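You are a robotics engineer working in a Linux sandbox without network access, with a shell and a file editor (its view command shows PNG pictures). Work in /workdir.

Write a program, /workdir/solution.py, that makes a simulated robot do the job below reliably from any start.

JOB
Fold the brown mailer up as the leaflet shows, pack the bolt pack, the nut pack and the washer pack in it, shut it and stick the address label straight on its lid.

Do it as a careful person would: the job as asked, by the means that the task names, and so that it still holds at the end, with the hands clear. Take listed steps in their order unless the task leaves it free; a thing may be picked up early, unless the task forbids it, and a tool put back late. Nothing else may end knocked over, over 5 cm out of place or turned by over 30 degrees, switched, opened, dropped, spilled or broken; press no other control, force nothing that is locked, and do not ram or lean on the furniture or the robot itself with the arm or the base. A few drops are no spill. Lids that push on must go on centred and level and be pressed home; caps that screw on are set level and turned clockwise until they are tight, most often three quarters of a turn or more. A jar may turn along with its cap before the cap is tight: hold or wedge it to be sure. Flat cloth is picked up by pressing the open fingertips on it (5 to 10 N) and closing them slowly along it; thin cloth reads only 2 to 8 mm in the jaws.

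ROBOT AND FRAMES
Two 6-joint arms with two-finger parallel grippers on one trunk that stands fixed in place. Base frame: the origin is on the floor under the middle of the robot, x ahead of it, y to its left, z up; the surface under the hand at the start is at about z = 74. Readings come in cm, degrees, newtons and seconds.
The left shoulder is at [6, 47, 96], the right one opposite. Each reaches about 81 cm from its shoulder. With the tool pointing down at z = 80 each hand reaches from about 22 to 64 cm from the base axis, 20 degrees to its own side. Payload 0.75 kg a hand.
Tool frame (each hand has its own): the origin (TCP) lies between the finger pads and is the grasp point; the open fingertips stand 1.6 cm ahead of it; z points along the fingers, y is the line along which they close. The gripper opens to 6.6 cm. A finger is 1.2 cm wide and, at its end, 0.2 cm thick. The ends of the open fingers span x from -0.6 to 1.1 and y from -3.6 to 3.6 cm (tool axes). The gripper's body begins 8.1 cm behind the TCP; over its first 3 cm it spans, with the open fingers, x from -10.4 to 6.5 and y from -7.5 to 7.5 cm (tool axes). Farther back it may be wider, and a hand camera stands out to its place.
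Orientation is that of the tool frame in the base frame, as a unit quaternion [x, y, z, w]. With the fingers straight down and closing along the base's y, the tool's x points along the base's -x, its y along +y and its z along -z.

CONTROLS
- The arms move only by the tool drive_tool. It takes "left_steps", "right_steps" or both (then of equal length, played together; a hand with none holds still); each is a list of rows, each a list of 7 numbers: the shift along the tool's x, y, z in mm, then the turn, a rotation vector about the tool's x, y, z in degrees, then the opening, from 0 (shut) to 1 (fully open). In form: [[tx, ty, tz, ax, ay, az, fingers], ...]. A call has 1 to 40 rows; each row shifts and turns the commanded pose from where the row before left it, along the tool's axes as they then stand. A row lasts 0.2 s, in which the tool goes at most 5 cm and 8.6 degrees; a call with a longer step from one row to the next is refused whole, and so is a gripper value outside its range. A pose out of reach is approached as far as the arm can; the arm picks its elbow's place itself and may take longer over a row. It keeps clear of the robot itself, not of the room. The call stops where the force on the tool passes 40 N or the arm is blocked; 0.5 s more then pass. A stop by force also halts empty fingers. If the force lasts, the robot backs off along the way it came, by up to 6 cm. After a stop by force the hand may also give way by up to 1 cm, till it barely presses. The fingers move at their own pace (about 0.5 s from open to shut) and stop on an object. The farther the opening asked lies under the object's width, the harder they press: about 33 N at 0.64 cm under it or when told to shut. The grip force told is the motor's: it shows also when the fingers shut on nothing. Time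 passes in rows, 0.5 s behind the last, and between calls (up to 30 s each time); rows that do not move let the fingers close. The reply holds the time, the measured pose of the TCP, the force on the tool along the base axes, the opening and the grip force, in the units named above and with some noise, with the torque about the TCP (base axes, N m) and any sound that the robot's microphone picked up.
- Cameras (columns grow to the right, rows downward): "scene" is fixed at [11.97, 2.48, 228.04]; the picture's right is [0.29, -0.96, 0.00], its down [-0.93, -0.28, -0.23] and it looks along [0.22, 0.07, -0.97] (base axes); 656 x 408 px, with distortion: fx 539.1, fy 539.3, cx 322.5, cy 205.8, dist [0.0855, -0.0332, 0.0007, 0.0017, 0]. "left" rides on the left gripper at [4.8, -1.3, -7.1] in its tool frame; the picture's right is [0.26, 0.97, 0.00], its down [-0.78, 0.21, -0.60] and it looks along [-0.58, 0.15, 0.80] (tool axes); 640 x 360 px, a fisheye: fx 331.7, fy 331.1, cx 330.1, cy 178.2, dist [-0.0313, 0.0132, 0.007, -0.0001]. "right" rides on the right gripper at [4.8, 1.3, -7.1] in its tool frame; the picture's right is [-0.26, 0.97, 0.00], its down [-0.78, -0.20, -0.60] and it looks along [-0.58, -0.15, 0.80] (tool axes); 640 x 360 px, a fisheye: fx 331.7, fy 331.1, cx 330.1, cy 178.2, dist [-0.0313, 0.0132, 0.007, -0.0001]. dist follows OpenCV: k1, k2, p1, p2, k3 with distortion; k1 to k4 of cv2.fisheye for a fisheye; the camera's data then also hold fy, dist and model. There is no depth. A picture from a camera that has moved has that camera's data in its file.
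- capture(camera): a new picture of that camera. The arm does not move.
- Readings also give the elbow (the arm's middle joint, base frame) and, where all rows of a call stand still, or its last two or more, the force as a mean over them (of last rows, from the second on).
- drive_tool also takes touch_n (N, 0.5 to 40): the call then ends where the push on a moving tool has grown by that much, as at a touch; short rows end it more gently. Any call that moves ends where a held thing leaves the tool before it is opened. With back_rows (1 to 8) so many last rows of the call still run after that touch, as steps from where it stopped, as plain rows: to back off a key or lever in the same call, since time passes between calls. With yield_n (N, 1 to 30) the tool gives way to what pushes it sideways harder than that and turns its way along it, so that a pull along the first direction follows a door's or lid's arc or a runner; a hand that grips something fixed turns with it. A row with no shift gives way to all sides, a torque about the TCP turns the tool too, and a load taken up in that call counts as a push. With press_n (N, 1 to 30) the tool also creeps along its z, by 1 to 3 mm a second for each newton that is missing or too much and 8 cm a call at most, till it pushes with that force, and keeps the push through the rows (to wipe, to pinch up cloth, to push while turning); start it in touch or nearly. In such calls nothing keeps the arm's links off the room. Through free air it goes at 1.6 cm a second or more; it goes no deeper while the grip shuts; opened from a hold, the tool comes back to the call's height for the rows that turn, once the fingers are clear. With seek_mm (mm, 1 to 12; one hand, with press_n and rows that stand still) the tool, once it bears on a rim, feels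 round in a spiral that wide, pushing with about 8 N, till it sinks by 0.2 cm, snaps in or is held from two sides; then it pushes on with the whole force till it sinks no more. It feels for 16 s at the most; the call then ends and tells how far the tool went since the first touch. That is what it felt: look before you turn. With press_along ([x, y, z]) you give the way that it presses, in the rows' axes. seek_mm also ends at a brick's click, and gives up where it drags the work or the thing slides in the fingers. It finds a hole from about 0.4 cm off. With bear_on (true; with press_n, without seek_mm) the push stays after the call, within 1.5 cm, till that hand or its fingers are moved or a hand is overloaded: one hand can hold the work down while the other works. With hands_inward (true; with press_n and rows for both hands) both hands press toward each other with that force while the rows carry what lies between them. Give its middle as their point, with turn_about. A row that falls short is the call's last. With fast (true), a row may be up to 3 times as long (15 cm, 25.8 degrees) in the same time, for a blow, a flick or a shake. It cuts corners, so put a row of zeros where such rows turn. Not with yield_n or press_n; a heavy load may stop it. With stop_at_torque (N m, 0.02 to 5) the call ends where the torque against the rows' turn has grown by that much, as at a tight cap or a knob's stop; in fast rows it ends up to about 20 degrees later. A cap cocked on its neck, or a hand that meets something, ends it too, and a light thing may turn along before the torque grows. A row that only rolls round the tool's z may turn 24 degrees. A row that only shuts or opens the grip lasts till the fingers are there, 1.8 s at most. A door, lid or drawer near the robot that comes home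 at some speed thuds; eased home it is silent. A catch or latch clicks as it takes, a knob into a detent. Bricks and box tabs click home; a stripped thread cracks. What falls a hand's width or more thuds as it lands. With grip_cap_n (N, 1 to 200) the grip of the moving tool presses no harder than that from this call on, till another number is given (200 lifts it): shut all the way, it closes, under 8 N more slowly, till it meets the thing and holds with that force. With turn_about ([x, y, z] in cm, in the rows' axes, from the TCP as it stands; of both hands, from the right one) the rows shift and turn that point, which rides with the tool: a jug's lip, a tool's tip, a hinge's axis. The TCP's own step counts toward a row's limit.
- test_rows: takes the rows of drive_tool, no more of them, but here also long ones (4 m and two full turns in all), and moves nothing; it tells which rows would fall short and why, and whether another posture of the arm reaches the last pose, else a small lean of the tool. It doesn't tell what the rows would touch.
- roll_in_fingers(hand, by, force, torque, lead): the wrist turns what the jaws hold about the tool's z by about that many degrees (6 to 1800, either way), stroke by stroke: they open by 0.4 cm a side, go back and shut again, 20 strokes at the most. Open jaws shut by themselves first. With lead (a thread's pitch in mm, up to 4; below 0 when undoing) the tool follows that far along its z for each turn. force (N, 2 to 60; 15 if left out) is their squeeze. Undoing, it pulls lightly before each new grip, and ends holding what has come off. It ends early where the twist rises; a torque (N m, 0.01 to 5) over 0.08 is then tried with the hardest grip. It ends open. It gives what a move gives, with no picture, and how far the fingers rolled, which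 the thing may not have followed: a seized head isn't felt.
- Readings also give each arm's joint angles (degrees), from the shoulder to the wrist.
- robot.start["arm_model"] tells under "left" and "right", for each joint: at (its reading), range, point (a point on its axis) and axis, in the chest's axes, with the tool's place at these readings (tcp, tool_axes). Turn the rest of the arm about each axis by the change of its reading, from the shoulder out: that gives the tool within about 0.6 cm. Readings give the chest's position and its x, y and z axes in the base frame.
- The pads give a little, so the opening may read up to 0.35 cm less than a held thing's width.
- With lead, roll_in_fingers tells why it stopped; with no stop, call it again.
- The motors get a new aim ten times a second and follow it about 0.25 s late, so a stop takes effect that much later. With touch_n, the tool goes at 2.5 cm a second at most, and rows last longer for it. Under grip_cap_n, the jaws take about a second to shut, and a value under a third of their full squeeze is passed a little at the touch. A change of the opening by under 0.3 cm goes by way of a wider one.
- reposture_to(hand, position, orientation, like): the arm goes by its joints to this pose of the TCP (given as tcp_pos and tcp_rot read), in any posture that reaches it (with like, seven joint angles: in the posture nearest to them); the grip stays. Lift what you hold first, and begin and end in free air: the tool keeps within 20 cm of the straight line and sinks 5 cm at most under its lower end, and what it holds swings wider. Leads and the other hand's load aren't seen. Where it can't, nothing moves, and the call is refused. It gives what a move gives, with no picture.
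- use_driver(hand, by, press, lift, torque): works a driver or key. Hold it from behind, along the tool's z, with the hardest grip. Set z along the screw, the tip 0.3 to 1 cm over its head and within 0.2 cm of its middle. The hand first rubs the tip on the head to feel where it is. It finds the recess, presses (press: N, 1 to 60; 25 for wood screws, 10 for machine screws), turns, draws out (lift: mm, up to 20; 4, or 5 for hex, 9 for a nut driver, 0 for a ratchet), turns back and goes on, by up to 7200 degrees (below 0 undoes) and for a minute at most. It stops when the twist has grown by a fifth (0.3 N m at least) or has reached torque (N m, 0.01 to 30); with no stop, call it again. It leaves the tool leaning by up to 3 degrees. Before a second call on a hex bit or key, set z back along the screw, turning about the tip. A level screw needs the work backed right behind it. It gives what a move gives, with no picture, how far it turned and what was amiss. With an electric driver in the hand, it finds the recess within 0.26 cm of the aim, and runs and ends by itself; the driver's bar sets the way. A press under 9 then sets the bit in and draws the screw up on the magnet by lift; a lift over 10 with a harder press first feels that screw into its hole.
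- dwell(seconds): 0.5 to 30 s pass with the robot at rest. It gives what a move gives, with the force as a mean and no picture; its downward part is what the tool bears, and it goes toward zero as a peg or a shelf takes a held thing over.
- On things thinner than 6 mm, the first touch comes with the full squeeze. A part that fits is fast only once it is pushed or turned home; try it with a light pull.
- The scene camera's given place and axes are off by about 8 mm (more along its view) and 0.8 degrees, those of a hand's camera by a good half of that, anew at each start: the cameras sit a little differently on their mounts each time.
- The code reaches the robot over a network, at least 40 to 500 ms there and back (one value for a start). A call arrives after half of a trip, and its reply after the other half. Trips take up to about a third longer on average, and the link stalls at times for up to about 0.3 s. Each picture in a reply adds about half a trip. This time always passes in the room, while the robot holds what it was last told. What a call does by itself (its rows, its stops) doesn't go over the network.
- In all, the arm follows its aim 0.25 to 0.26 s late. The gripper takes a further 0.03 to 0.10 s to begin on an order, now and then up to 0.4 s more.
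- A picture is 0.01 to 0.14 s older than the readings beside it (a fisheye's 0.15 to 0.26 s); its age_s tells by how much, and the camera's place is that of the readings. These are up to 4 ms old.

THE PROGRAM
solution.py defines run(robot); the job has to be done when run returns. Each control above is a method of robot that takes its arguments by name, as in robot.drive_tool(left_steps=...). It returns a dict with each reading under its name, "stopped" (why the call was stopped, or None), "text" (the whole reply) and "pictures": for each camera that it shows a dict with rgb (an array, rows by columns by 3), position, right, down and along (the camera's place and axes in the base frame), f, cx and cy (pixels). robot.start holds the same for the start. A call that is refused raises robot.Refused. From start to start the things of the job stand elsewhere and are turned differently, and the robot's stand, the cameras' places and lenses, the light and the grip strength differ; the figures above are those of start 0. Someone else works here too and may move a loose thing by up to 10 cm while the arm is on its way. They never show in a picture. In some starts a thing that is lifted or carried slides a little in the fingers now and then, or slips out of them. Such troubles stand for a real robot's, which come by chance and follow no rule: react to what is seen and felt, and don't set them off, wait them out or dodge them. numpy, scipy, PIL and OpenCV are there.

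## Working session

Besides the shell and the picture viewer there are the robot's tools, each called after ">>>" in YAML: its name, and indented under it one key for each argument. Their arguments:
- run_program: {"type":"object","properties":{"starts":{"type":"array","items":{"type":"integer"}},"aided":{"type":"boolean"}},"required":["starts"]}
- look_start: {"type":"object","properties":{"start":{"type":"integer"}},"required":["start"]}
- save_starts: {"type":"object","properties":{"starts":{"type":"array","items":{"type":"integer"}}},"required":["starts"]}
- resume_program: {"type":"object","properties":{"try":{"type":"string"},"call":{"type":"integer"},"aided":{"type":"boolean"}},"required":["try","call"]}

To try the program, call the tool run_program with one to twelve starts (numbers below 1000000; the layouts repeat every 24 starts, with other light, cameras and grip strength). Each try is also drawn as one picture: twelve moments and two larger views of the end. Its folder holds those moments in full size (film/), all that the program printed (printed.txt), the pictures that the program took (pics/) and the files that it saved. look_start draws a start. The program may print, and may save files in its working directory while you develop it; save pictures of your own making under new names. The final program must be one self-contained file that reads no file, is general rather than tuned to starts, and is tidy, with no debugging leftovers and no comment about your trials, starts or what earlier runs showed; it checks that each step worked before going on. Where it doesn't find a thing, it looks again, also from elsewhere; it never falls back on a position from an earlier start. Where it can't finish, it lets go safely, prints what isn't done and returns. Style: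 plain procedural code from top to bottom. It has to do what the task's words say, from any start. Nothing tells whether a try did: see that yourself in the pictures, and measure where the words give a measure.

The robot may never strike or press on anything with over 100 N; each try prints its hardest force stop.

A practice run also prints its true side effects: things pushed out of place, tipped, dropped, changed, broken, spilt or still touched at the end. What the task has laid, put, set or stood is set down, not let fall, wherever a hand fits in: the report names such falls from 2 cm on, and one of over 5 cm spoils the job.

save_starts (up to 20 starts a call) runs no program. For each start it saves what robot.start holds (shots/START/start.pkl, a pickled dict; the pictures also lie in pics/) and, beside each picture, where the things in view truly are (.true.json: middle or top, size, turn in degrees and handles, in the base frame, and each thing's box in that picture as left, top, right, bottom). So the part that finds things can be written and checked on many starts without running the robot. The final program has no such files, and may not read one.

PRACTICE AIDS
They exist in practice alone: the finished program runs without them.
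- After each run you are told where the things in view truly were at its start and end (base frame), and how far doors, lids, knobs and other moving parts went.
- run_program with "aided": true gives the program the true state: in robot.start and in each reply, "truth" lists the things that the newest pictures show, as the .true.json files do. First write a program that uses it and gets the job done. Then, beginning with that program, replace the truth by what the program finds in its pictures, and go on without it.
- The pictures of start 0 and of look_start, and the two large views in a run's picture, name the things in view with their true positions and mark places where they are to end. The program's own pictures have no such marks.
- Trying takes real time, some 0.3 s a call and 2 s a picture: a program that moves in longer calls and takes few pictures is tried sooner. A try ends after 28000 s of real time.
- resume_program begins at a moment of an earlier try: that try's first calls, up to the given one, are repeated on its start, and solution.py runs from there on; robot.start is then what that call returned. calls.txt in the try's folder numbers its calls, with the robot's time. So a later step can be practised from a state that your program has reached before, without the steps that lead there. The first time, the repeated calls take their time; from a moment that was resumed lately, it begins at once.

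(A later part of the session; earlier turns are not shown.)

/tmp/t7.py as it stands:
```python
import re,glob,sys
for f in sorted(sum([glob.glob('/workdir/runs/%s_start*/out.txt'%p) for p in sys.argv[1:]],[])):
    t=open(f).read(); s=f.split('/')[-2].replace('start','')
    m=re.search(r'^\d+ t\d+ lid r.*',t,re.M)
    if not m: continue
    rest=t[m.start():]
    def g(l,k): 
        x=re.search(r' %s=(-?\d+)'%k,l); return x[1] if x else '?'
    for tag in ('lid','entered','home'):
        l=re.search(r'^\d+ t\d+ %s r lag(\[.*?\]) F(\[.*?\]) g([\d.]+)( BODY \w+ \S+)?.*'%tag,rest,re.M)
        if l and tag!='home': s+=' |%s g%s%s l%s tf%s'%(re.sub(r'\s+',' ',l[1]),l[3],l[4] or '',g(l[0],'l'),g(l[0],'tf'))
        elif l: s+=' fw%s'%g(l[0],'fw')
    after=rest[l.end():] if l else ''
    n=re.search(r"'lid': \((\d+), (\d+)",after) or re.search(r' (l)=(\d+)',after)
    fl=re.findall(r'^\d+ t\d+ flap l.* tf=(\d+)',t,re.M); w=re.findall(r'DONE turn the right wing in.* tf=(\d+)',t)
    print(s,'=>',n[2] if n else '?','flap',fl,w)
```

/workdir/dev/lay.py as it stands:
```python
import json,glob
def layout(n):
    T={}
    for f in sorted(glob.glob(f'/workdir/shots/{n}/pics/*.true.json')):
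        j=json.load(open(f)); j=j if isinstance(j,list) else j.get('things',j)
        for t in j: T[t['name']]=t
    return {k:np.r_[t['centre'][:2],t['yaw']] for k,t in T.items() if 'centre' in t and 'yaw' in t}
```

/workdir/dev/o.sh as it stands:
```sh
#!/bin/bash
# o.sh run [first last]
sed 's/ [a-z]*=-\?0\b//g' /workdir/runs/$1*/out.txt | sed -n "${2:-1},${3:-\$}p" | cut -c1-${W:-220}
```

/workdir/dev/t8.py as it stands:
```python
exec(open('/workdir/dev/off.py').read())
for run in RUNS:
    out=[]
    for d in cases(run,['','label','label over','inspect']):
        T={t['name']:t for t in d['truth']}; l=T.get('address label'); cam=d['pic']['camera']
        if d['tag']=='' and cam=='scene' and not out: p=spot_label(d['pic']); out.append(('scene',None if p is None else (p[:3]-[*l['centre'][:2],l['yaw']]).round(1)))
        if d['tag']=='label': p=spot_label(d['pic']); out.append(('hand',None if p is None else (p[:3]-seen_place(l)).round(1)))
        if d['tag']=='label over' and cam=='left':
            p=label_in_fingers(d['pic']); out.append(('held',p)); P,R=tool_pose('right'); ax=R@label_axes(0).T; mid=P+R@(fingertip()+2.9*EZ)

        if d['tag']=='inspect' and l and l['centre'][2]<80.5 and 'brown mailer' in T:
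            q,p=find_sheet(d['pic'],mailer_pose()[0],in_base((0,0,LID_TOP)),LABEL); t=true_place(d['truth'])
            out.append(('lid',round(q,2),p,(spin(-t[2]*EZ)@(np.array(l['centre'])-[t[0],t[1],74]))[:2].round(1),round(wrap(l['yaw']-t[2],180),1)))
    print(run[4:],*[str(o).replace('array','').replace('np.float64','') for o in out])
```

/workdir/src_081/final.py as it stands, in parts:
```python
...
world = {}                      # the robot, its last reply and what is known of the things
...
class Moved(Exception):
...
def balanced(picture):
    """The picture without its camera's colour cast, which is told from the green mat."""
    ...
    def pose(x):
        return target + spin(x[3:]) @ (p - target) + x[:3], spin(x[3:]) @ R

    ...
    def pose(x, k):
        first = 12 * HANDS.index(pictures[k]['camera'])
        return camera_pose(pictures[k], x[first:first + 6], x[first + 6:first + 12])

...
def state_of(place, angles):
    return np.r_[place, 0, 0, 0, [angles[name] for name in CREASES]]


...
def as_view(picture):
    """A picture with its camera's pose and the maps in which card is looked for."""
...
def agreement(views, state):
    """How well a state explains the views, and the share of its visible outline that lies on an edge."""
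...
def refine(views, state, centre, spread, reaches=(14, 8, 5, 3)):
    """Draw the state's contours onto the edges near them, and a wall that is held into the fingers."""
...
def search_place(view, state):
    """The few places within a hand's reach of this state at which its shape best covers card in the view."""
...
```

View /tmp/m.png

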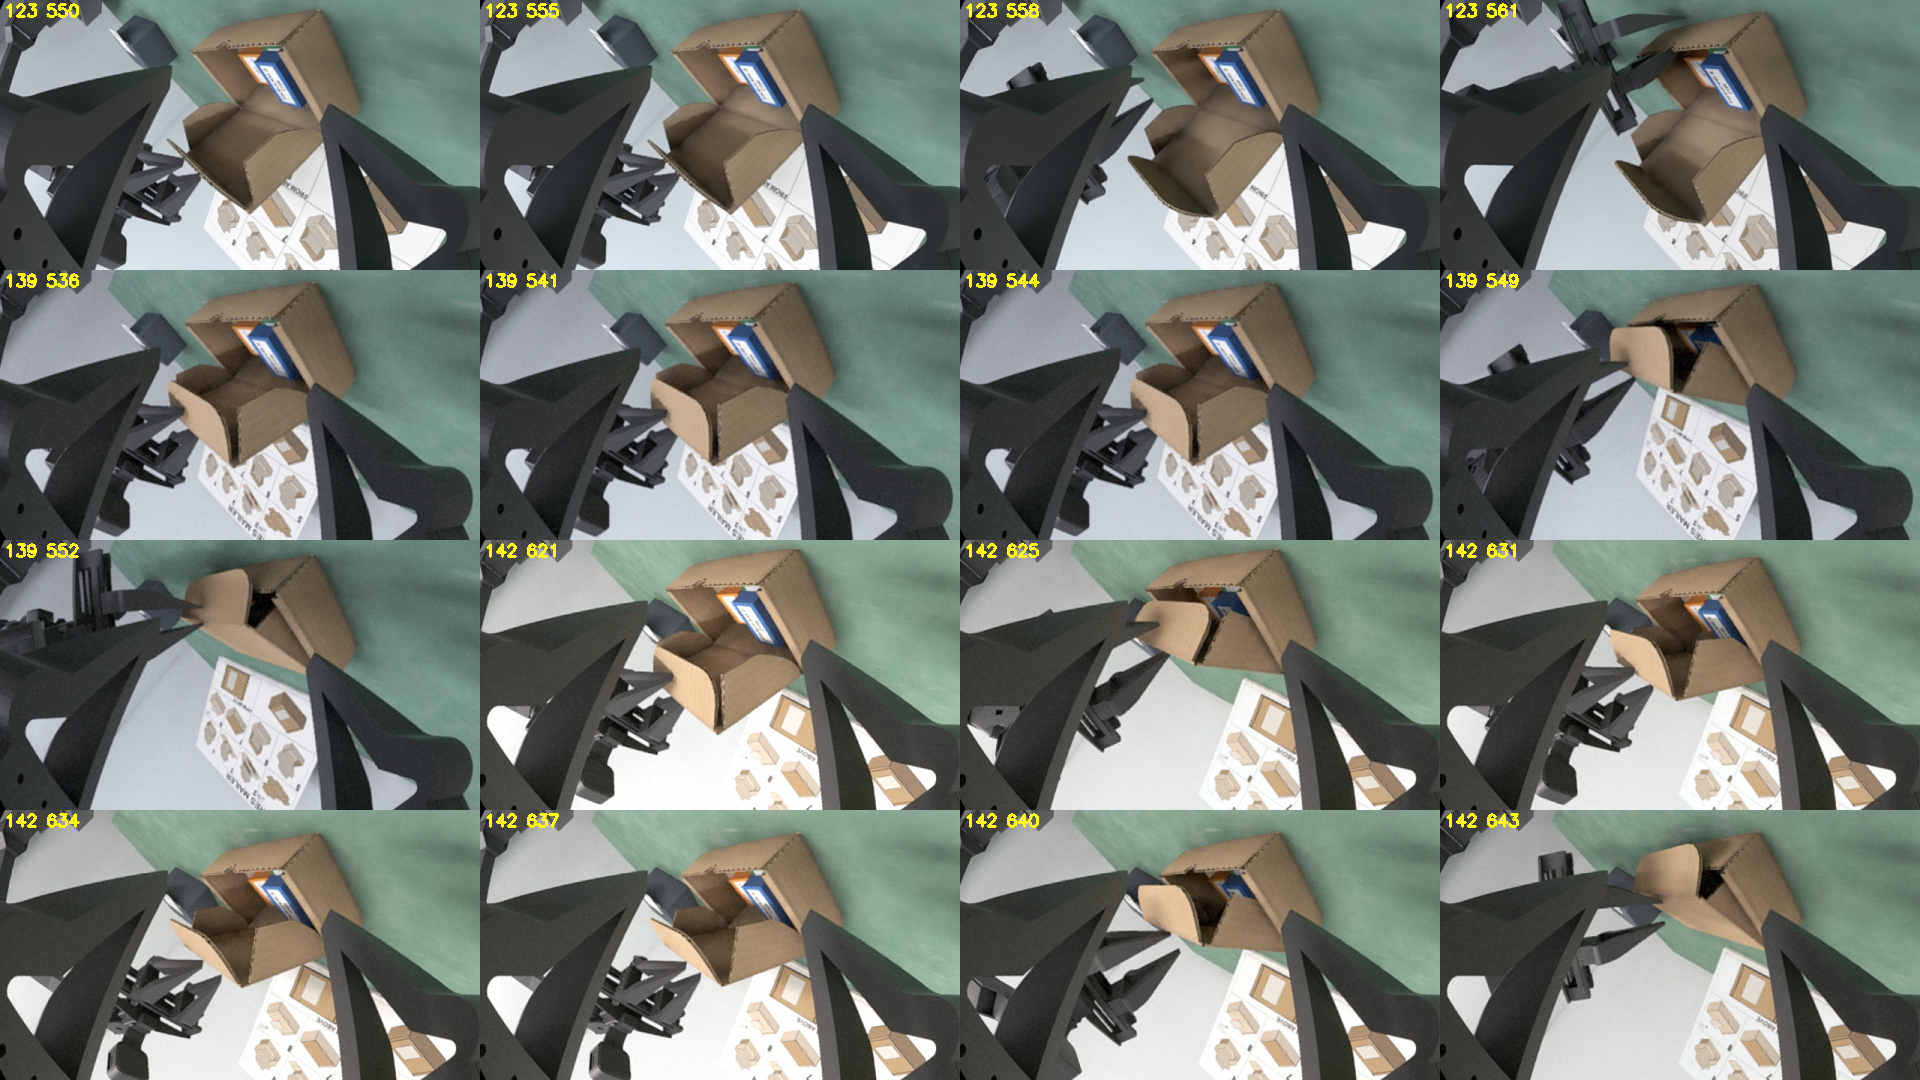

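```bash
cd /workdir; sed -n '/^def on_lid/,$p' src_070/70_lid.py; cat src/20_cam.py | sed -n 1,60p; python3 /tmp/t7.py 070 | cut -c1-250
```

```text
def on_lid(hand, lid, lean, gap, force=0.0):
    """The pose in which the rear fingertip lies on the lid when that is at this angle."""
    R = spin(lean * EX) @ pointing(hand, 0, 45, 180)
    where = on_panel('lid', (0.5 * SIGN[hand], 17.85, -0.15), lid=lid, back=92)
    return at(R, fingertip(gap / 2 * np.sign(R[1, 1])), where, gap, -force * EZ)


def press_home(hand, poses):
    move(hand, poses, 3)
    note('home', hand)
    wait(SET_TIME)
    let_go(hand)
    expect(lid=92, flap=88, back=90, front=86)


def lead_lid_down(hand):
    """With one fingertip on the flap and the other behind the lid, squeeze the flap in and lead the lid down; then press it home."""
    holder, lid = OTHER[hand], world['angles']['lid']

    def pose(lid, flap, gap=2.4, force=0.0):
        """The front fingertip is on the flap."""
        R = spin(max(-3, lid - 32) * EX) @ pointing(hand, 0, 45, 180)
        where = on_panel('flap', (0.5 * SIGN[hand], 22.45, -0.05), lid=lid, flap=flap, back=np.interp(lid, [0, 15], [86, 92]))
        return at(R, fingertip(-gap / 2 * np.sign(R[1, 1])), where, gap, -force * EZ)

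    first = raised(pose(lid, world['angles']['flap'], 3.8), 1.0)
    held = [pose(max(angle, lid + 2), flap, gap, 1) for angle, flap, gap in ((12, 72, 3.8), (21, 86, 3.8), (25, 100, 3.3), (27, 111, 2.85), (29, 120, 2.4))]
    free = [pose(angle, 120, force=2) for angle in (42, 52, 59, 64, 69) if angle > lid + 4]
    home = [on_lid(hand, *step) for step in ((72, 14, 3.8, 3), (76, 8, 5.8, 4), (84, 7, 5.8, 6), (90, 7, 5.8, 9), (91, 7, 5.8, 11))]
    line_up(hand, [backed(first, 6), first] + held + free + home)
    move(hand, [first], 8)
    settle(hand, 0.2)
    move(hand, held, 4)
    note('lid', hand, holder)
    if holds(holder):
        turn_wall(holder, 85, 3)
        let_wall_go(holder)
    move(hand, free, 4)
    note('entered', hand)
    press_home(hand, home)


def shut_lid(hand):
    """Shut the lid; if its flap is in the tray already, it only needs pressing."""
    lid = world['angles']['lid']
    if lid < 20:
        hold(OTHER[hand], 'high')
    if lid < 58:
        return lead_lid_down(hand)
    poses = [on_lid(hand, angle, 7, 5.8, np.interp(angle, [70, 91], [2, 12])) for angle in np.linspace(min(lid, 88), 91, 5)]
    line_up(hand, [raised(poses[0], 5)] + poses)
    move(hand, [raised(poses[0], 1.2)], 6)
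    settle(hand, 0.2)
    press_home(hand, poses)
# ---------------------------------------------------------------- cameras

MAT_COLOUR = np.array([89.3, 112.3, 98.5])


def balanced(picture):
    """The picture without its camera's colour cast, which is told from the green mat."""
    rgb, key = picture['rgb'].astype(np.float32), picture['camera'] + ' gains'
    pixels = cv2.blur(rgb, (3, 3))[::4, ::4].reshape(-1, 3) + 1
    r, g, b = (pixels / pixels.sum(axis=1, keepdims=True)).T
    mat = (g - r > 0.04) & (g - r < 0.13) & (g > b) & (pixels.sum(axis=1) > 170)
    if mat.mean() > (0.2 if key in world else 0.02):
        gains = np.median(MAT_COLOUR / pixels[mat], axis=0)
        world[key] = (gains / gains.mean()).astype(np.float32)
    return dict(picture, rgb=rgb * world.get(key, 1))


def look(camera):
    """A new picture, with the arm's readings if the camera rides on a hand; the arm first comes to rest."""
    if camera in HANDS:
        wait(0.6)
    picture = balanced(dict(world['robot'].capture(camera=camera)['pictures'][camera], camera=camera))
    if camera in HANDS:
        picture['q'] = read_joints(camera)
    return picture


def camera_pose(picture, offsets=None, mount=None):
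    """The camera's true place and axes."""
    p = np.array(picture['position'], float)
    R = Rotation.from_matrix(np.column_stack([picture['right'], picture['down'], picture['along']])).as_matrix()
    camera = picture['camera']
    if mount is None:
        mount = arms[camera]['mount'] if camera in HANDS else np.zeros(6)
    p, R = p + R @ mount[:3], R @ spin(mount[3:])
    if camera in HANDS:
        offsets = arms[camera]['offsets'] if offsets is None else offsets
        read_p, read_R = chain(camera, picture['q'])[2:]
        true_p, true_R = chain(camera, picture['q'] + offsets)[2:]
        turn = true_R @ read_R.T
        p, R = true_p + turn @ (p - read_p), turn @ R
    return p, R


def to_pixels(picture, local):
    """Pixels of points given in the camera's axes."""
    d = picture['dist']
    x, y, z = local[..., 0], local[..., 1], local[..., 2]
    if picture['model'] == 'fisheye':
        r = np.hypot(x, y) + 1e-9
        t = np.minimum(np.arctan2(r, z), 1.5)
        k = t * (1 + t ** 2 * (d[0] + t ** 2 * (d[1] + t ** 2 * (d[2] + t ** 2 * d[3])))) / r
        u, v = x * k, y * k
    else:
        x, y = x / np.maximum(z, 1.0), y / np.maximum(z, 1.0)
        r2 = np.minimum(x * x + y * y, 1.2)
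        k = 1 + r2 * (d[0] + r2 * (d[1] + r2 * d[4]))
        u = x * k + 2 * d[2] * x * y + d[3] * (r2 + 2 * x * x)
        v = y * k + d[2] * (r2 + 2 * y * y) + 2 * d[3] * x * y
    return np.stack([u * picture['f'] + picture['cx'], v * picture['fy'] + picture['cy']], axis=-1)
070_10 |[0.4 0.3 0.9] g2.21 l29 tf116 |[ 0.1 0.2 -0. ] g2.52 l72 tf131 fw86 => 92 flap ['112'] []
070_12 |[0.7 0.1 1.5] g2.53 l24 tf105 |[-0.3 0.2 -0.1] g2.42 l74 tf115 fw85 => 92 flap ['112'] []
070_14 |[0.6 0.1 0.9] g2.52 l25 tf118 |[-0.1 0.4 -0.1] g2.54 l74 tf120 fw85 => 92 flap ['112'] []
070_15 |[0.3 0.2 0.8] g2.51 l28 tf115 |[-0.3 -0.1 -0.3] g2.53 l76 tf110 fw85 => 92 flap ['111'] []
070_18 |[-0. 0.4 0.9] g2.42 l30 tf108 |[-0.3 0.3 0. ] g2.48 l74 tf97 fw84 => 92 flap ['112'] []
070_19 |[0.7 0. 1.1] g2.48 l24 tf114 |[-0.1 0.4 0.1] g2.55 l72 tf117 fw85 => 92 flap ['111'] []
070_20 |[0.7 0.2 1. ] g2.51 l25 tf116 |[ 0.1 0.6 -0. ] g2.57 l74 tf118 fw85 => 91 flap ['112'] []
070_21 |[ 0.5 -0. 0.9] g2.33 l27 tf121 |[ 0.1 -0. -0. ] g2.58 l74 tf123 fw85 => 91 flap ['111'] []
070_22 |[ 0.3 -0. 0.9] g2.50 l26 tf118 |[-0.1 0.1 -0.1] g2.57 l74 tf120 fw85 => 92 flap ['110'] []
070_23 |[0.2 0.3 0.9] g2.45 l29 tf107 |[-0.4 0.6 -0. ] g2.50 l75 tf98 fw85 => 92 flap ['111'] []
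070_7 |[0.4 0.1 1. ] g2.31 l27 tf116 |[-0.3 0.3 0.1] g2.50 l73 tf125 fw86 => 92 flap ['110'] []
```

```bash
cd /workdir; ls runs | cut -c1-3 | uniq -c | awk '$1>1{printf "%s:%s ",$2,$1}'; echo; for b in 064 065 066 067 068 069 071; do python3 /tmp/t7.py $b 2>/dev/null| cut -c1-330; done; cat /tmp/t7.py; cat /tmp/t8.py
```

```text
004:2 006:3 065:6 068:4 069:12 070:12 071:12 081:12 
064_20 |[ 0.4 0. -0.1] g3.78 l8 tf90 fw85 => 91 flap ['111'] []
068_3 |[0.4 0. 1. ] g3.02 l30 tf110 |[-0.3 0.3 0. ] g3.10 l72 tf122 fw84 => 85 flap ['110'] []
069_1 |[0.6 0.2 0.9] g3.12 l25 tf107 |[-0. 0.2 -0.1] g3.08 l73 tf110 fw86 => 92 flap ['110'] []
069_11 |[0.3 0.1 0.6] g3.20 l26 tf110 |[-0.3 0.1 -0.2] g3.12 l75 tf105 fw85 => 93 flap ['111'] []
069_16 |[0.3 0.1 0.7] g3.16 l29 tf102 |[-0.3 0.4 0.1] g3.10 l73 tf98 fw85 => 92 flap ['112'] []
069_17 |[0.2 0. 0.5] g3.43 l29 tf98 |[-0.3 0.1 -0.1] g3.08 l73 tf99 fw85 => 92 flap ['112'] []
069_2 |[0.3 0.1 0.4] g3.00 l32 tf108 |[-0.1 0.3 -0.2] g3.10 l73 tf121 fw86 => 91 flap ['110'] []
069_4 |[0.3 0.1 0.7] g3.11 l30 tf104 |[-0.5 0.3 0. ] g3.05 l76 tf76 fw86 => 71 flap ['111'] []
069_5 |[0.4 0.1 0.8] g2.95 l27 tf106 |[-0.1 0.4 -0. ] g3.01 l74 tf98 fw85 => 92 flap ['110'] []
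069_6 |[0.3 0.3 0.8] g3.12 l28 tf100 |[-0.3 0.6 -0. ] g3.06 l75 tf78 fw85 => 69 flap ['112'] []
069_8 |[0.3 0.1 0.6] g3.38 l28 tf102 |[-0.2 0.2 -0.2] g3.02 l75 tf97 fw85 => 92 flap ['110'] []
071_105 |[ 0.6 -0.2 0.8] g2.70 l25 tf123 |[-0. 0.2 0.1] g2.47 l70 tf144 fw85 => 74 flap ['110'] []
071_107 |[0.4 0. 1. ] g1.70 l30 tf124 |[-0.1 0.2 0.1] g2.00 l71 tf152 fw85 => 76 flap ['110'] []
071_109 |[0.3 0.2 0.8] g2.27 l28 tf120 |[-0.3 0.1 -0. ] g2.50 l74 tf120 fw87 => 92 flap ['111'] []
071_96 |[0.6 0.3 0.3] g2.44 l26 tf131 |[0.4 0.8 0.2] g2.58 l68 tf138 fw86 => 75 flap ['113'] []
071_98 |[0.2 0.1 1.2] g2.48 l26 tf107 |[-0.3 0.3 0. ] g2.48 l74 tf106 fw85 => 92 flap ['111'] []
import re,glob,sys
for f in sorted(sum([glob.glob('/workdir/runs/%s_start*/out.txt'%p) for p in sys.argv[1:]],[])):
    t=open(f).read(); s=f.split('/')[-2].replace('start','')
    m=re.search(r'^\d+ t\d+ lid r.*',t,re.M)
    if not m: continue
    rest=t[m.start():]
    def g(l,k): 
        x=re.search(r' %s=(-?\d+)'%k,l); return x[1] if x else '?'
    for tag in ('lid','entered','home'):
        l=re.search(r'^\d+ t\d+ %s r lag(\[.*?\]) F(\[.*?\]) g([\d.]+)( BODY \w+ \S+)?.*'%tag,rest,re.M)
        if l and tag!='home': s+=' |%s g%s%s l%s tf%s'%(re.sub(r'\s+',' ',l[1]),l[3],l[4] or '',g(l[0],'l'),g(l[0],'tf'))
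        elif l: s+=' fw%s'%g(l[0],'fw')
    after=rest[l.end():] if l else ''
    n=re.search(r"'lid': \((\d+), (\d+)",after) or re.search(r' (l)=(\d+)',after)
    fl=re.findall(r'^\d+ t\d+ flap l.* tf=(\d+)',t,re.M); w=re.findall(r'DONE turn the right wing in.* tf=(\d+)',t)
    print(s,'=>',n[2] if n else '?','flap',fl,w)
import pickle,numpy as np,sys,glob
for r in sys.argv[1:]:
    L=pickle.load(open(glob.glob('/workdir/runs/%s*/log.pkl'%r)[0],'rb'))
    print(r)
    for e in L:
        if 472<e["n"]<497 and 'right_joint angles' in e['r']:
            T={t['name']:t for t in e['r'].get('truth') or []}
            g=lambda n:T.get('brown mailer '+n,{}).get('now')
            print(e['n'],e['name'][:5],e['k'].get('hand','')[:1],e['r']['clock'],e['r']['right_tcp_pos'],e['r']['right_finger_gap'],e['r']['right_gripper_force'],'lid',g('lid'),'flap',g('tuck flap'),'back',g('back wall'),T.get('brown mailer',{}).get('centre'),T.get('brown mailer',{}).get('tilt'))
```

```bash
cd /workdir; cat dev/lid.py; cat /tmp/o.sh; grep -n "def lid_place" -B12 -A6 src/55_blank.py src/65_packs.py | cut -c1-170; grep -h "shut the lid\|^[0-9]* t[0-9]* home" runs/071_start10[57]/out.txt runs/071_start96/out.txt | cut -c1-260 | head -20; sed -n '/^def note/,/^def [a-z_]*(.*/p' dev/*.py | head -50
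```

```text
exec(open('/workdir/dev/vis.py').read().replace('def main','def main0'))
def main(robot):
    world['clicked']=False; world['locked']=set(world['locked'])
    anchor(HANDS)
    fold('shut the lid', 'right', None, [(shut_lid,)], {'lid': (86, 110)}, 1)
RESUME='071_start%s/turn_the_right_wing_in'%re.search(r'start(\d+)',os.getcwd())[1]
#!/bin/bash
for d in "$@"; do echo == $d; cat /workdir/runs/$d/out.txt | sed -E 's/ (lfe|lbe|low|lwt|liw|rfe|rbe|row|rwt|riw|llw|rlw)=[^ ]*//g' | grep -v -E "^CHECK|^END" | cut -c1-170; done
src/55_blank.py-91-        place = kept_clear(np.array([41.5 - 0.2 * turn, 0.3 - 0.08 * turn, turn - 90]))
src/55_blank.py-92-        if place[0] > 41 - 0.27 * turn:
src/55_blank.py-93-            break
src/55_blank.py-94-    return place
src/55_blank.py-95-
src/55_blank.py-96-
src/55_blank.py-97-def tray_place(side):
src/55_blank.py-98-    """Where this side of the tray is folded."""
src/55_blank.py-99-    x = np.clip(world['leaflet'][0][0] - 15, 43.7, 44.5)
src/55_blank.py-100-    return np.array([x, max(3.0, feeder_edge() + 32), -90.0] if side == 'right' else [45.0, -0.5, -90.0])
src/55_blank.py-101-
src/55_blank.py-102-
src/55_blank.py:103:def lid_place():
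src/55_blank.py-104-    return np.array([42.5, max(2.0, feeder_edge() + 26), -90.0])
src/55_blank.py-105-
src/55_blank.py-106-
src/55_blank.py-107-HANDHOLDS = [((-16.6, 0), (16.6, 0)), ((0, -7.4), (0, 22.2)), ((-10.4, -7.6), (9.4, 16)), ((10.4, -7.6), (-9.4, 16)), ((0, -2), (0, 21.5))]
src/55_blank.py-108-
src/55_blank.py-109-
532 t1123 home r lag[ 0.4 -0.1  0.3] F[-8 -8 19] g5.81 | ([43.4, 2.3, 74.1], -91.0, 0) fw=85 bw=91 l=91 tf=88 rfe=89 rbe=89 rlw=100 row=89 rwt=94 riw=85
NOT DONE shut the lid
551 t1165 home r lag[ 0.2 -0.2  0.3] F[-7 -8 20] g5.78 | ([43.6, 2.5, 74.1], -91.0, 0) fw=85 l=92 tf=88 lfe=89 lwt=86 rfe=89 rlw=100 row=89 rwt=94 riw=85
NOT DONE shut the lid
569 t1199 home r lag[-0.  -0.2  0.3] F[-6 -9 21] g5.78 | ([43.7, 2.7, 74.1], -91.0, 0) fw=85 l=92 tf=88 lfe=89 lwt=86 rfe=89 rlw=100 row=89 rwt=94 riw=85
NOT DONE shut the lid
587 t1234 home r lag[ 0.1 -0.2  0.3] F[ -8 -10  22] g5.78 | ([43.9, 3.0, 74.1], -91.0, 0) fw=85 l=92 tf=88 lfe=89 lwt=86 rfe=89 rlw=100 row=89 rwt=94 riw=85
NOT DONE shut the lid
FAILED GiveUp('could not shut the lid') 
476 t901 home r lag[ 0.2 -0.1  0.3] F[-5 -7 17] g5.77 | ([42.5, 1.9, 74.1], -93.0, 0) fw=85 bw=92 l=91 tf=88 lwt=86 rfe=89 rlw=97 row=90 rwt=94 riw=85
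NOT DONE shut the lid
495 t936 home r lag[ 0.1 -0.2  0.2] F[ -7 -10  21] g5.77 | ([42.7, 2.1, 74.1], -93.0, 0) fw=85 l=91 tf=88 lfe=89 lwt=86 rfe=89 rlw=97 row=89 rwt=94 riw=85
NOT DONE shut the lid
514 t967 home r lag[ 0.2 -0.1  0.2] F[-8 -9 19] g5.77 | ([42.8, 2.4, 74.1], -93.0, 0) fw=85 l=91 tf=88 lfe=89 lwt=86 rfe=89 rlw=96 row=89 rwt=94 riw=85
NOT DONE shut the lid
532 t996 home r lag[ 0.2 -0.3  0.2] F[ -7 -10  21] g5.77 | ([43.0, 2.6, 74.1], -93.0, 0) fw=85 l=91 tf=88 lfe=89 lwt=86 rfe=89 rlw=96 row=89 rwt=94 riw=85
NOT DONE shut the lid
FAILED GiveUp('could not shut the lid') 
510 t854 home r lag[0.7 0.6 0.3] F[-4 -4 14] g5.80 | ([44.0, 1.4, 74.1], -94.0, 0) fw=86 bw=92 l=91 tf=88 lwt=82 rfe=89 rlw=98 row=89 rwt=94 riw=85
NOT DONE shut the lid
def note(tag, *hands):
    t = thing('brown mailer')
    s = ' '.join('%s lag%s F%s g%.2f%s' % (h[0], lag(h).round(1), np.round(world['reply'][h + '_ft_force']).astype(int), finger_gap(h), near(h)) for h in hands)
    say(world['robot'].n, 't%.0f' % world['reply']['clock'], tag, s, '|', (t['centre'], t['yaw'], t['tilt']) if t else '', angles())
def run(robot):
```

```bash
cd /workdir; cat > /tmp/lidtrack.py <<'E'
import sys, glob, json, re, cv2, numpy as np, importlib.util
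spec=importlib.util.spec_from_file_location('S','/workdir/src_081/final.py'); S=importlib.util.module_from_spec(spec); spec.loader.exec_module(S)
from scipy.spatial.transform import Rotation
S.camera_pose=lambda p,*a,**k:(np.array(p['position']),Rotation.from_matrix(np.column_stack([p['right'],p['down'],p['along']])).as_matrix())
S.holds=lambda h:False
A=dict.fromkeys(S.CREASES,90.0); A.update({'front':86,'back':91,'left wing':97,'right wing':97})
def load(f):
    p=json.load(open(f[:-3]+'json')); p['rgb']=cv2.imread(f)[:,:,::-1]; p['camera']='left'; return S.balanced(p)
for run in sys.argv[1:]:
    S.world.clear(); S.world.update(table=74.0)
    fs=sorted(glob.glob('/workdir/runs/%s/pics/*_left.png'%run))[-30:]
    sel=[f for f in fs if (lambda j:j['position'][2]<91 and j['position'][0]<36 and abs(j['along'][2])<0.5)(json.load(open(f[:-3]+'json')))]
    out=[]; pose=None
    for f in sel[:8]:
        v=[S.as_view(load(f))]
        spread=np.r_[2.,2.,8.,1.5,4,4,[15. if n in('lid','flap') else 2. for n in S.CREASES]]
        if pose is None:
            st=S.state_of(np.array([42.5,2,-90.]),{**A,'lid':22,'flap':105})
            poses=[]
            for dz in (-1.5,0,1.5):
                s=st.copy(); s[3]=dz; poses+=[x[:6] for x in S.search_place(v[0],s)[:2]]
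            combos=[(20,105),(3,65)]
        else:
            poses=[pose,pose+[1.5,0,0,0,0,0]]; combos=[(l,fl) for l in (20,35,52,72) for fl in (70,100,122)]
        fits=[]
        for p in poses:
            for l,fl in combos:
                s=S.state_of(p[:3],{**A,'lid':l,'flap':fl}); s[3:6]=p[3:6]
                s=S.refine(v,s,s,spread,(20,12,7,4,3)); fits.append((*S.agreement(v,s),s))
        sc,q,s=max(fits,key=lambda r:r[0]); first=pose is None; pose=s[:6]
        if first: p0=pose
        a=dict(zip(S.CREASES,s[6:]))
        out.append('%s l%d f%d dx%.1f q%.2f'%(f.split('/')[-1][:3],a['lid'],a['flap'],pose[0]-p0[0],q))
    print(run[-3:],' | '.join(out),flush=True)
E
(python3 /tmp/lidtrack.py 081_start{123,127,130,132,134,135} > /tmp/a.txt &  python3 /tmp/lidtrack.py 081_start{138,139,140,141,142,143} > /tmp/b.txt; wait); cat /tmp/a.txt /tmp/b.txt
```

```text
123 550 l9 f78 dx0.0 q0.97 | 552 l9 f78 dx-0.0 q0.96 | 555 l9 f79 dx-0.0 q0.96 | 558 l2 f66 dx0.0 q0.96 | 561 l1 f71 dx0.6 q0.96
127 542 l24 f103 dx0.0 q0.94 | 544 l23 f103 dx0.0 q0.96 | 547 l24 f106 dx0.0 q0.94 | 550 l24 f109 dx0.0 q0.94 | 553 l53 f102 dx0.1 q0.96 | 556 l76 f123 dx0.3 q0.97
130 555 l23 f110 dx0.0 q0.95 | 557 l22 f110 dx0.0 q0.95 | 560 l50 f107 dx0.1 q0.95 | 563 l73 f122 dx0.1 q0.97
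132 524 l-1 f56 dx0.0 q0.82 | 567 l18 f110 dx-1.8 q0.96 | 569 l18 f110 dx-1.9 q0.95 | 572 l50 f103 dx-1.9 q0.94 | 575 l74 f120 dx-1.5 q0.91
134 506 l-3 f61 dx0.0 q0.83 | 545 l19 f117 dx-1.7 q0.94 | 547 l19 f117 dx-1.8 q0.93 | 551 l51 f108 dx-1.7 q0.95 | 554 l74 f120 dx-1.5 q0.92
135 542 l26 f112 dx0.0 q0.89 | 544 l27 f107 dx-0.1 q0.90 | 547 l28 f109 dx-0.2 q0.89 | 550 l55 f105 dx-0.1 q0.90 | 554 l79 f99 dx0.1 q0.96
138 546 l-6 f68 dx0.0 q0.76 | 591 l15 f124 dx-1.0 q0.93 | 593 l15 f123 dx-1.0 q0.93 | 596 l51 f109 dx-1.0 q0.88 | 599 l76 f123 dx-0.8 q0.95
139 500 l-6 f65 dx0.0 q0.76 | 536 l23 f99 dx-0.5 q0.94 | 538 l24 f98 dx-0.6 q0.94 | 541 l25 f105 dx-0.6 q0.91 | 544 l25 f105 dx-0.6 q0.91 | 549 l57 f68 dx-0.2 q0.99 | 552 l73 f68 dx0.1 q0.98 | 577 l54 f67 dx1.5 q0.94
140 587 l22 f111 dx0.0 q0.93 | 590 l22 f113 dx0.0 q0.94 | 593 l51 f109 dx0.1 q0.95 | 596 l74 f102 dx0.3 q0.89
141 580 l26 f108 dx0.0 q0.92 | 582 l27 f106 dx-0.0 q0.91 | 585 l26 f109 dx-0.0 q0.90 | 590 l52 f110 dx-0.1 q0.95 | 600 l75 f98 dx0.4 q0.94
142 619 l22 f109 dx0.0 q0.96 | 621 l22 f108 dx0.0 q0.95 | 625 l54 f100 dx0.1 q0.96 | 631 l42 f73 dx1.3 q0.96 | 634 l35 f67 dx2.2 q0.95 | 637 l35 f67 dx2.3 q0.97 | 640 l53 f67 dx2.2 q0.94 | 643 l74 f65 dx2.2 q0.98
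143 591 l19 f109 dx0.0 q0.93 | 593 l19 f108 dx-0.0 q0.93 | 596 l51 f100 dx0.1 q0.96 | 601 l74 f121 dx0.4 q0.92
```

```bash
cd /workdir; python3 /tmp/t8.py 080 | grep -v "dwell\|captu" | cut -c1-150; /tmp/o.sh 080_start107 | head -30; python3 - <<'E'
import pickle,glob
L=pickle.load(open(glob.glob('/workdir/runs/080*/log.pkl')[0],'rb'))
for e in L:
    if e['name']=='drive_tool' and 'right_steps' in e['k']:
        print(e['n'],[round(r[6]*6.6,2) for r in e['k']['right_steps']], {k:v for k,v in e['k'].items() if 'steps' not in k}, e['r']['right_finger_gap'], e['r']['right_gripper_force'])
E
```

```text
080
473 drive  892.3 [44.73, 0.01, 88.87] 3.03 1.1 lid 25.9 flap 110.2 back None [43.4, 2.0, 74.1] 0
474 repos l 893.5 [44.92, -0.04, 89.06] 3.0 0.9 lid 24.2 flap 111.5 back None [43.3, 1.9, 74.2] 0
475 repos l 894.8 [44.92, -0.08, 89.12] 3.0 0.9 lid 23.1 flap 111.7 back None [43.3, 1.9, 74.2] 0
476 repos l 896.1 [45.02, -0.11, 89.19] 2.74 1.6 lid 22.5 flap 115.6 back None [43.2, 1.8, 74.2] 0
477 repos l 897.1 [45.02, -0.11, 89.21] 2.74 1.7 lid 22.4 flap 115.0 back None [43.2, 1.9, 74.1] 0
478 repos r 898.0 [44.86, -0.06, 88.77] 2.77 3.1 lid 24.7 flap 119.8 back None [43.2, 1.9, 74.1] 0
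479 drive  899.0 [45.03, -0.03, 88.95] 2.74 2.1 lid 23.1 flap 119.9 back None [43.2, 1.9, 74.1] 0
480 drive  901.7 [45.1, -0.03, 89.08] 2.74 2.0 lid 22.1 flap 118.4 back 91.5 [43.2, 1.9, 74.1] 0
481 drive  903.0 [45.12, -0.03, 89.12] 2.74 2.1 lid 21.9 flap 118.1 back 91.5 [43.2, 1.9, 74.1] 0
482 repos l 904.3 [45.14, -0.04, 89.16] 2.74 2.3 lid 21.6 flap 117.7 back 91.5 [43.2, 1.9, 74.1] 0
487 drive  911.2 [40.94, 0.92, 85.46] 2.89 4.6 lid 48.1 flap 122.1 back 91.6 [43.0, 1.8, 74.1] 0
490 drive  915.9 [38.86, 0.54, 80.94] 3.03 2.3 lid 76.8 flap 105.5 back None [43.6, 2.0, 74.1] 0
491 repos l 916.9 [38.76, 0.57, 80.93] 2.52 0.7 lid 79.0 flap 96.4 back None [44.0, 2.0, 74.1] 0
492 repos r 917.8 [38.78, 0.59, 80.9] 2.77 0.2 lid 78.4 flap 96.6 back None [44.0, 2.0, 74.1] 0
495 drive  923.0 [38.7, 0.72, 80.8] 5.81 0.1 lid 91.3 flap 88.1 back None [44.0, 2.0, 74.1] 0
== 080_start107
   >> 473 ['stopped in row 13 (right hand): the held thing left the tool; the commanded pose is now the measured one']
   >> 474 ['stopped (right hand): the held thing left the tool; the commanded pose is now the measured one']
   >> 475 ['stopped (right hand): the held thing left the tool; the commanded pose is now the measured one']
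   >> 476 ['stopped (right hand): the held thing left the tool; the commanded pose is now the measured one']
478 t898 lid r lag[0.5 0.1 0.8] F[ 1 -1  8] g2.77 l lag[-0.1 -0.1  0. ] F[0 0 0] g0.22 | ([43.2, 1.9, 74.1], -90.0, 0) fw=85 l=25 tf=120
479 t899 eased r lag[0.2 0.  0.2] F[-3 -3 -1] g2.74 l lag[-0.2 -0.1  0. ] F[0 0 1] g0.22 | ([43.2, 1.9, 74.1], -90.0, 0) fw=85 l=23 tf=120
480 t902 free r lag[0.3 0.  0.3] F[-1 -2 -2] g2.74 | ([43.2, 1.9, 74.1], -90.0, 0) fw=85 bw=92 l=22 tf=118
   lid 486 [ 42.8   1.5 -90. ] q0.92 err[ 0.1 -0.2 -0.2] {'flap': (114, 117), 'back': (91, 92), 'lid': (21, 21)}
487 t911 swung r lag[ 0.4 -0.   0. ] F[7 8 0] g2.89 | ([43.0, 1.8, 74.1], -90.0, 0) fw=85 bw=92 l=48 tf=122
   lid 489 [ 42.6   1.4 -90.5] q0.92 err[ 0.  -0.2 -0.6] {'flap': (118, 122), 'back': (91, 92), 'lid': (48, 48)}
   >> 490 ['stopped in row 6 (right hand): the held thing left the tool; the commanded pose is now the measured one']
492 t918 swung r lag[-0.3  0.3 -0.3] F[0 1 4] g2.77 | ([44.0, 2.0, 74.1], -90.0, 0) fw=85 l=78 tf=97
   lid 494 [ 43.6   1.6 -90.1] q0.87 err[ 0.  -0.2 -0.3] {'flap': (118, 97), 'back': (91, '?'), 'lid': (78, 78)}
494 t919 entered r lag[-0.3  0.3 -0.3] F[1 0 4] g2.77 | ([44.0, 2.0, 74.1], -90.0, 0) fw=85 l=78 tf=97
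495 t923 home r lag[ 0.1 -0.1 -0. ] F[-2 -4 19] g5.81 | ([44.0, 2.0, 74.1], -90.0, 0) fw=85 l=91 tf=88
   inspect 504 [ 43.7   1.9 -90.3] q0.99 err[ 0.1  0.1 -0.6] {'lid': (88, '?'), 'back': (91, '?')}
504 t938 DONE shut the lid  | ([44.0, 2.0, 74.1], -90.0, 0) fw=85
468 [3.8] {} 3.81 0.1
471 [3.8, 3.8, 3.8, 3.8] {} 3.81 0.0
472 [3.8, 3.8] {} 3.81 0.1
473 [3.8, 3.8, 3.8, 3.8, 3.8, 3.8, 3.8, 3.8, 3.8, 3.55, 3.3, 3.0, 2.7] {'grip_cap_n': 7} 3.03 1.1
479 [2.7] {} 2.74 2.1
487 [2.7, 2.7, 2.7, 2.7, 2.7, 2.7, 2.7, 2.7, 2.7, 2.7] {} 2.89 4.6
490 [2.7, 2.7, 2.7, 2.7, 2.7, 2.7] {} 3.03 2.3
495 [2.98, 3.25, 3.53, 3.8, 4.8, 5.8, 5.8, 5.8, 5.8, 5.8, 5.8] {'grip_cap_n': 200} 5.81 0.1
497 [5.8, 5.8, 5.8, 5.8, 5.8, 5.8, 5.8] {} 5.85 0.1
498 [6.6] {} 6.59 0.0
```

```bash
cd /workdir; python3 - <<'E'
import pickle,glob
for r in ('072','073','075','076','077','078','079'):
    L=pickle.load(open(glob.glob('/workdir/runs/%s*/log.pkl'%r)[0],'rb'))
    print(r)
    last=None
    for e in L:
        T={t['name']:t for t in e['r'].get('truth') or []}
        g=lambda n:T.get('brown mailer '+n,{}).get('now')
        if e['n']<473 or e['n']>499 or 'right_finger_gap' not in e['r']: continue
        if e['name']=='drive_tool' and 'right_steps' in e['k']:
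            gs=[round(r[6]*6.6,2) for r in e['k']['right_steps']]
            if gs[-1]>4: break
            print('  ',e['n'],'cmd',gs[0],gs[-1],len(gs),{k:v for k,v in e['k'].items() if 'steps' not in k}, 'gap',e['r']['right_finger_gap'], 'N',e['r']['right_gripper_force'],'l',g('lid'),'f',g('tuck flap'),'LEFT' if e['r'].get('stopped') else '')
        elif e['name']!='capture': print('      ',e['name'][:4],e['r']['right_finger_gap'],e['r']['right_gripper_force'],g('tuck flap'),end=';')
    print()
E
```

```text
072
       driv 3.33 1.9 113.5;       driv 2.81 3.2 125.7;       driv 3.29 0.6 124.5;       repo 3.03 1.6 131.1;       dwel 3.03 1.9 131.0;       dwel 3.0 1.2 132.2;   481 cmd 3.0 3.0 7 {} gap 3.03 N 2.9 l 40.2 f 131.1 
       dwel 3.03 2.6 131.1;   484 cmd 3.0 3.0 7 {} gap 3.07 N 3.1 l 59.6 f 129.8 
       dwel 3.07 3.7 129.1;   487 cmd 3.0 3.0 4 {} gap 3.03 N 1.8 l 71.9 f 127.7 

073
       driv 2.92 2.8 118.9;       driv 2.85 3.9 121.5;       driv 2.81 5.4 128.0;       driv 2.92 3.3 127.9;       driv 2.96 2.5 133.1;       driv 3.0 1.9 135.5;       driv 3.0 1.2 137.5;       driv 3.0 1.4 137.4;       driv 3.0 2.3 137.4;       dwel 3.0 1.8 137.4;       dwel 3.0 2.3 137.4;
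075
   473 cmd 3.8 3.8 2 {} gap 3.81 N 0.0 l -0.8 f 62.9 
   474 cmd 3.8 3.0 13 {} gap 3.0 N 3.0 l 24.4 f 114.2 
   475 cmd 3.0 3.0 1 {} gap 3.11 N 0.9 l 26.0 f 115.5 LEFT
       repo 3.0 4.1 120.1;       repo 3.29 1.0 115.4;       repo 3.11 4.4 117.4;       repo 3.03 1.2 118.4;       repo 3.0 1.8 117.4;       driv 3.03 2.4 115.6;       driv 3.03 2.6 115.2;       repo 3.03 2.1 114.8;       dwel 3.03 2.4 114.5;       dwel 3.03 2.0 114.1;   488 cmd 3.0 3.0 7 {} gap 3.07 N 2.8 l 50.3 f 116.1 
       dwel 3.07 3.7 115.7;   491 cmd 3.0 3.0 4 {} gap 3.07 N 3.1 l 58.3 f 113.6 
       dwel 3.07 3.7 112.9;   494 cmd 3.0 3.0 7 {} gap 3.0 N 1.6 l 73.2 f 111.7 

076
   473 cmd 3.8 3.0 13 {} gap 3.29 N 1.6 l 24.6 f 113.2 
   474 cmd 3.0 3.0 1 {} gap 3.29 N 0.9 l 25.6 f 114.4 LEFT
       repo 2.74 5.2 124.3;       repo 2.89 3.5 119.8;       driv 3.03 1.0 115.9;       driv 3.03 1.6 115.6;       repo 3.03 1.3 115.2;       dwel 3.03 1.7 114.9;       dwel 3.0 1.4 113.5;   484 cmd 3.0 3.0 10 {} gap 3.07 N 3.8 l 52.4 f 116.8 
       dwel 3.07 3.9 116.5;   487 cmd 2.1 2.1 7 {} gap 2.11 N 4.9 l 78.2 f 131.2 

077
   473 cmd 3.8 3.0 13 {} gap 3.37 N 1.6 l 25.8 f 110.8 
   474 cmd 3.0 3.0 1 {} gap 3.07 N 3.2 l 23.4 f 114.6 
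       driv 3.07 3.6 114.1;       driv 3.07 3.2 113.8;       repo 3.07 2.9 113.6;       dwel 3.07 3.2 113.4;       dwel 3.03 3.0 113.1;   482 cmd 3.0 3.0 9 {} gap 3.03 N 2.5 l 52.3 f 111.8 
       dwel 3.03 2.4 111.8;   485 cmd 2.58 2.58 9 {} gap 2.63 N 2.6 l 55.5 f 114.1 LEFT
       repo 2.63 2.6 112.0;       repo 2.66 3.3 109.4;   488 cmd 2.58 2.58 7 {} gap 2.63 N 2.1 l 75.8 f 103.2 

078
   473 cmd 3.8 3.0 13 {} gap 2.85 N 3.8 l 27.0 f 114.1 
   474 cmd 3.0 3.0 1 {} gap 2.92 N 1.5 l 22.2 f 112.3 
       driv 3.0 1.1 109.0;       driv 3.0 1.1 108.6;       repo 3.0 1.4 108.3;       dwel 3.0 1.3 108.0;       dwel 3.0 1.4 107.6;   482 cmd 3.0 3.0 10 {} gap 3.03 N 2.2 l 53.2 f 102.3 
       dwel 3.03 2.1 102.3;   485 cmd 2.55 2.1 7 {} gap 2.04 N 0.4 l 79.0 f 71.6 

079
   473 cmd 3.8 2.7 13 {} gap 3.07 N 1.6 l 28.0 f 112.7 
   474 cmd 2.7 2.7 1 {} gap 2.66 N 4.8 l 26.1 f 119.4 
       driv 2.59 3.0 120.7;       driv 2.85 3.7 122.2;       repo 3.07 0.4 120.4;       dwel 2.44 4.7 129.5;       dwel 2.44 4.3 129.1;   482 cmd 2.7 2.7 10 {} gap 2.52 N 4.1 l 46.1 f 138.6 
       dwel 2.63 4.2 138.4;   485 cmd 2.7 2.7 6 {} gap 2.52 N 6.2 l 74.9 f 143.7 
       dwel 3.03 2.3 135.4;
```

```bash
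cd /workdir; cat dev/dry.py | cut -c1-200; grep -n "def mark_leaflet" -A14 src/*.py | cut -d- -f3- ; grep -n "def feeder_edge" -A6 src/*.py | cut -d- -f3-
```

```text
# kinematic dry run of the whole job on layouts: dry.py n1 n2 ...
import sys, inspect as I
exec(open('/workdir/dev/off.py').read()); exec(open('/workdir/dev/lay.py').read())
PAN='-p' in sys.argv
def play(routes,**o):
    for h,route in routes.items():
        worst={}
        for q,op,_ in route[::2]+route[-1:]:
            c,r=arm_balls(h,q,op*FULL_GAP); oc,orr=arm_balls(OTHER[h],arms[OTHER[h]]['aim'],arms[OTHER[h]]['opening']*FULL_GAP)
            d=panel_distances(c) if PAN else {}
            for v in d.values(): v[TIP_BALLS]=99
            d.update({k.upper():v for k,v in obstacle_distances(c).items()})
            d['OTHER']=np.min(np.linalg.norm(c[:,None]-oc,axis=2)-orr,axis=1)
            for n,pl in world['packs'].items():
                if pl[1]>30 and 'pack' not in world['what']: d['PACK']=np.minimum(d.get('PACK',99),np.linalg.norm(np.maximum(np.abs((c-[pl[0],pl[1],75])@spin(pl[2]*EZ))-np.array(PACKS[n])/2,0),axis=1)
            for n,v in d.items(): worst[n]=min(worst.get(n,99),np.min(v-r))
        who=[f.function for f in I.stack()[1:5] if f.function not in('reposture','move','<module>','main')]
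        bad=' '.join('%s %.1f'%(n,v) for n,v in sorted(worst.items(),key=lambda t:t[1]) if v<(2.7 if n=='TRUNK' else 1.0 if n.isupper() else 0.0))
        if 'label' in world['what'] and bad.startswith('FEEDER'): bad=''
        if bad: print('  ',world['what'],h[0],who[0],bad)
        world['rows']=world.get('rows',0)+len(route)+3
        arms[h].update(aim=route[-1][0],opening=route[-1][1],push=route[-1][2])
def reposture(h,q):
    play({h:[(arms[h]['aim']+k*(q-arms[h]['aim']),arms[h]['opening'],NO_PUSH) for k in np.linspace(0,1,8)]})
def nothing(*a,**k): pass
settle=wait=note=check=look=mark=check_hold=tag=compare=compare_packs=compare_label=nothing
def say(*a):
    if a[0] in ('NOT DONE','SETBACK','SETBACK in check','stroke','first place','pitch','no pack way') or (a[0]=='lean' and a[1:]!=(22,0.8)) or (a[0]=='roll' and a[1]!=-100) or (a[0]=='steeper' and a[1
def finger_gap(h): return 5.0 if 'lift' in world['what'] else 3.0 if 'pack' in world['what'] else arms[h]['opening']*FULL_GAP+0.3
def holds(h): return arms[h]['held'] is not None
def joints(h): return arms[h].get('aim')
def lag(h): return np.zeros(3)
def track(*a,**k): return state_of(world['place'],world['angles']),1.0
def spot_pack(p,name,lift=0): return world['packs'][name].copy()
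def slid_in_fingers(n): return 0.0
def spot_label(p): return world['label']
def label_in_fingers(p): return np.zeros(3)
def find_sheet(*a): return 1.0,np.zeros(3)
_lk=look_from
def look_from(h,eye,pts,others=()):
    _lk(h,eye,pts,others); p,R=tool_pose(h); sh=share_in_sight(h,(pts-p)@R); off=np.linalg.norm(p+R@camera_on_tool(h)[0]-eye)
    if '-v' in sys.argv and (sh<.8 or off>1): print('   view',world['what'],h,'%.2f %.0f'%(sh,off))
_mp=lay_pack
def lay_pack(name,a,down):
    _mp(name,a,down); p,R=down[:2]; world['packs'][name]=np.r_[(p+R@fingertip())[:2],np.degrees(np.arctan2(R[0,1],-R[1,1]))]
_dp=drag_pack
def drag_pack(name):
    print('   drag',name); _dp(name); world['packs'][name][:2]-=11*unit(world['packs'][name][:2]-[42,38])
_rep=repeat
def repeat(what,*a): world['what']=what; return _rep(what,*a)
DR=[a[2:] for a in sys.argv if a.startswith('-d')]
if DR:
    DR=np.array(eval(DR[0]),float); _tp,_lp,_ct=tray_place,lid_place,clear_table
    def tray_place(s): return _tp(s)+DR
    def lid_place(): return _lp()+DR
    def clear_table(): _ct(); world['place']=world['place']+DR
for n in [int(a) for a in sys.argv[1:] if a.isdigit()]:
    world['what']=''; rp=reposture; reposture=nothing; load_start(n); reposture=rp; L=layout(n); t=time.time()
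    for h in HANDS: arms[h]['aim']=read_joints(h)
    joints_=joints
    world.update(what='',angles=dict.fromkeys(CREASES,0.0),seen=dict.fromkeys(CREASES,0.0),place=L['brown mailer'],packs={k:L[k] for k in PACKS})
    mark_leaflet(leaflet_foot([balanced(dict(world['robot'].start['pictures']['scene'],camera='scene'))])); mark_label(np.r_[L['address label'],81.5])
    world['table edge']=min(29.0, outline_at(world['place'])[:, 0].min())
    print('START',n,'leaflet %.0f feeder %.0f'%(world['leaflet'][0][0],feeder_edge()),L['brown mailer'],'views',[len(calibration_views(h,in_base((0,4,0)))) for h in HANDS])
    try:
        for h in HANDS: go_home(h)
        clear_table()
        if '-c' in sys.argv: continue
        fold_tray(); pack_mailer(); shut_mailer(); label_mailer()
    except Exception as e: print('   FAILED',world['what'],repr(e),'' if isinstance(e,(GiveUp,Setback)) else traceback.format_exc())
    print('   time %.0f cpu %.0f'%(world['rows']*.2,time.time()-t),flush=True)
src/55_blank.py:56:def mark_leaflet(foot):
    world['leaflet'] = foot
    axes = spin(foot[1] * EZ) @ spin(28 * EY)
    world['obstacles']['leaflet'] = (foot[0] + EZ + axes @ [5, 0, 15], axes, np.array([5, 27, 17]))


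def mark_label(label):
    world['label'] = label
    axes = spin(label[2] * EZ)
    world['obstacles']['feeder'] = (np.r_[label[:2], label[3] - 4] + axes @ [0, 4.6, 0], axes, np.array([6, 5.7, 3.7]))


def feeder_edge():
    """How far to the left the feeder reaches."""
    middle, axes, half = world['obstacles']['feeder']
src/55_blank.py:68:def feeder_edge():
    """How far to the left the feeder reaches."""
    middle, axes, half = world['obstacles']['feeder']
    return middle[1] + np.abs(axes[1]) @ half


# ---------------------------------------------------------------- sliding the blank to where both hands can work on it
```

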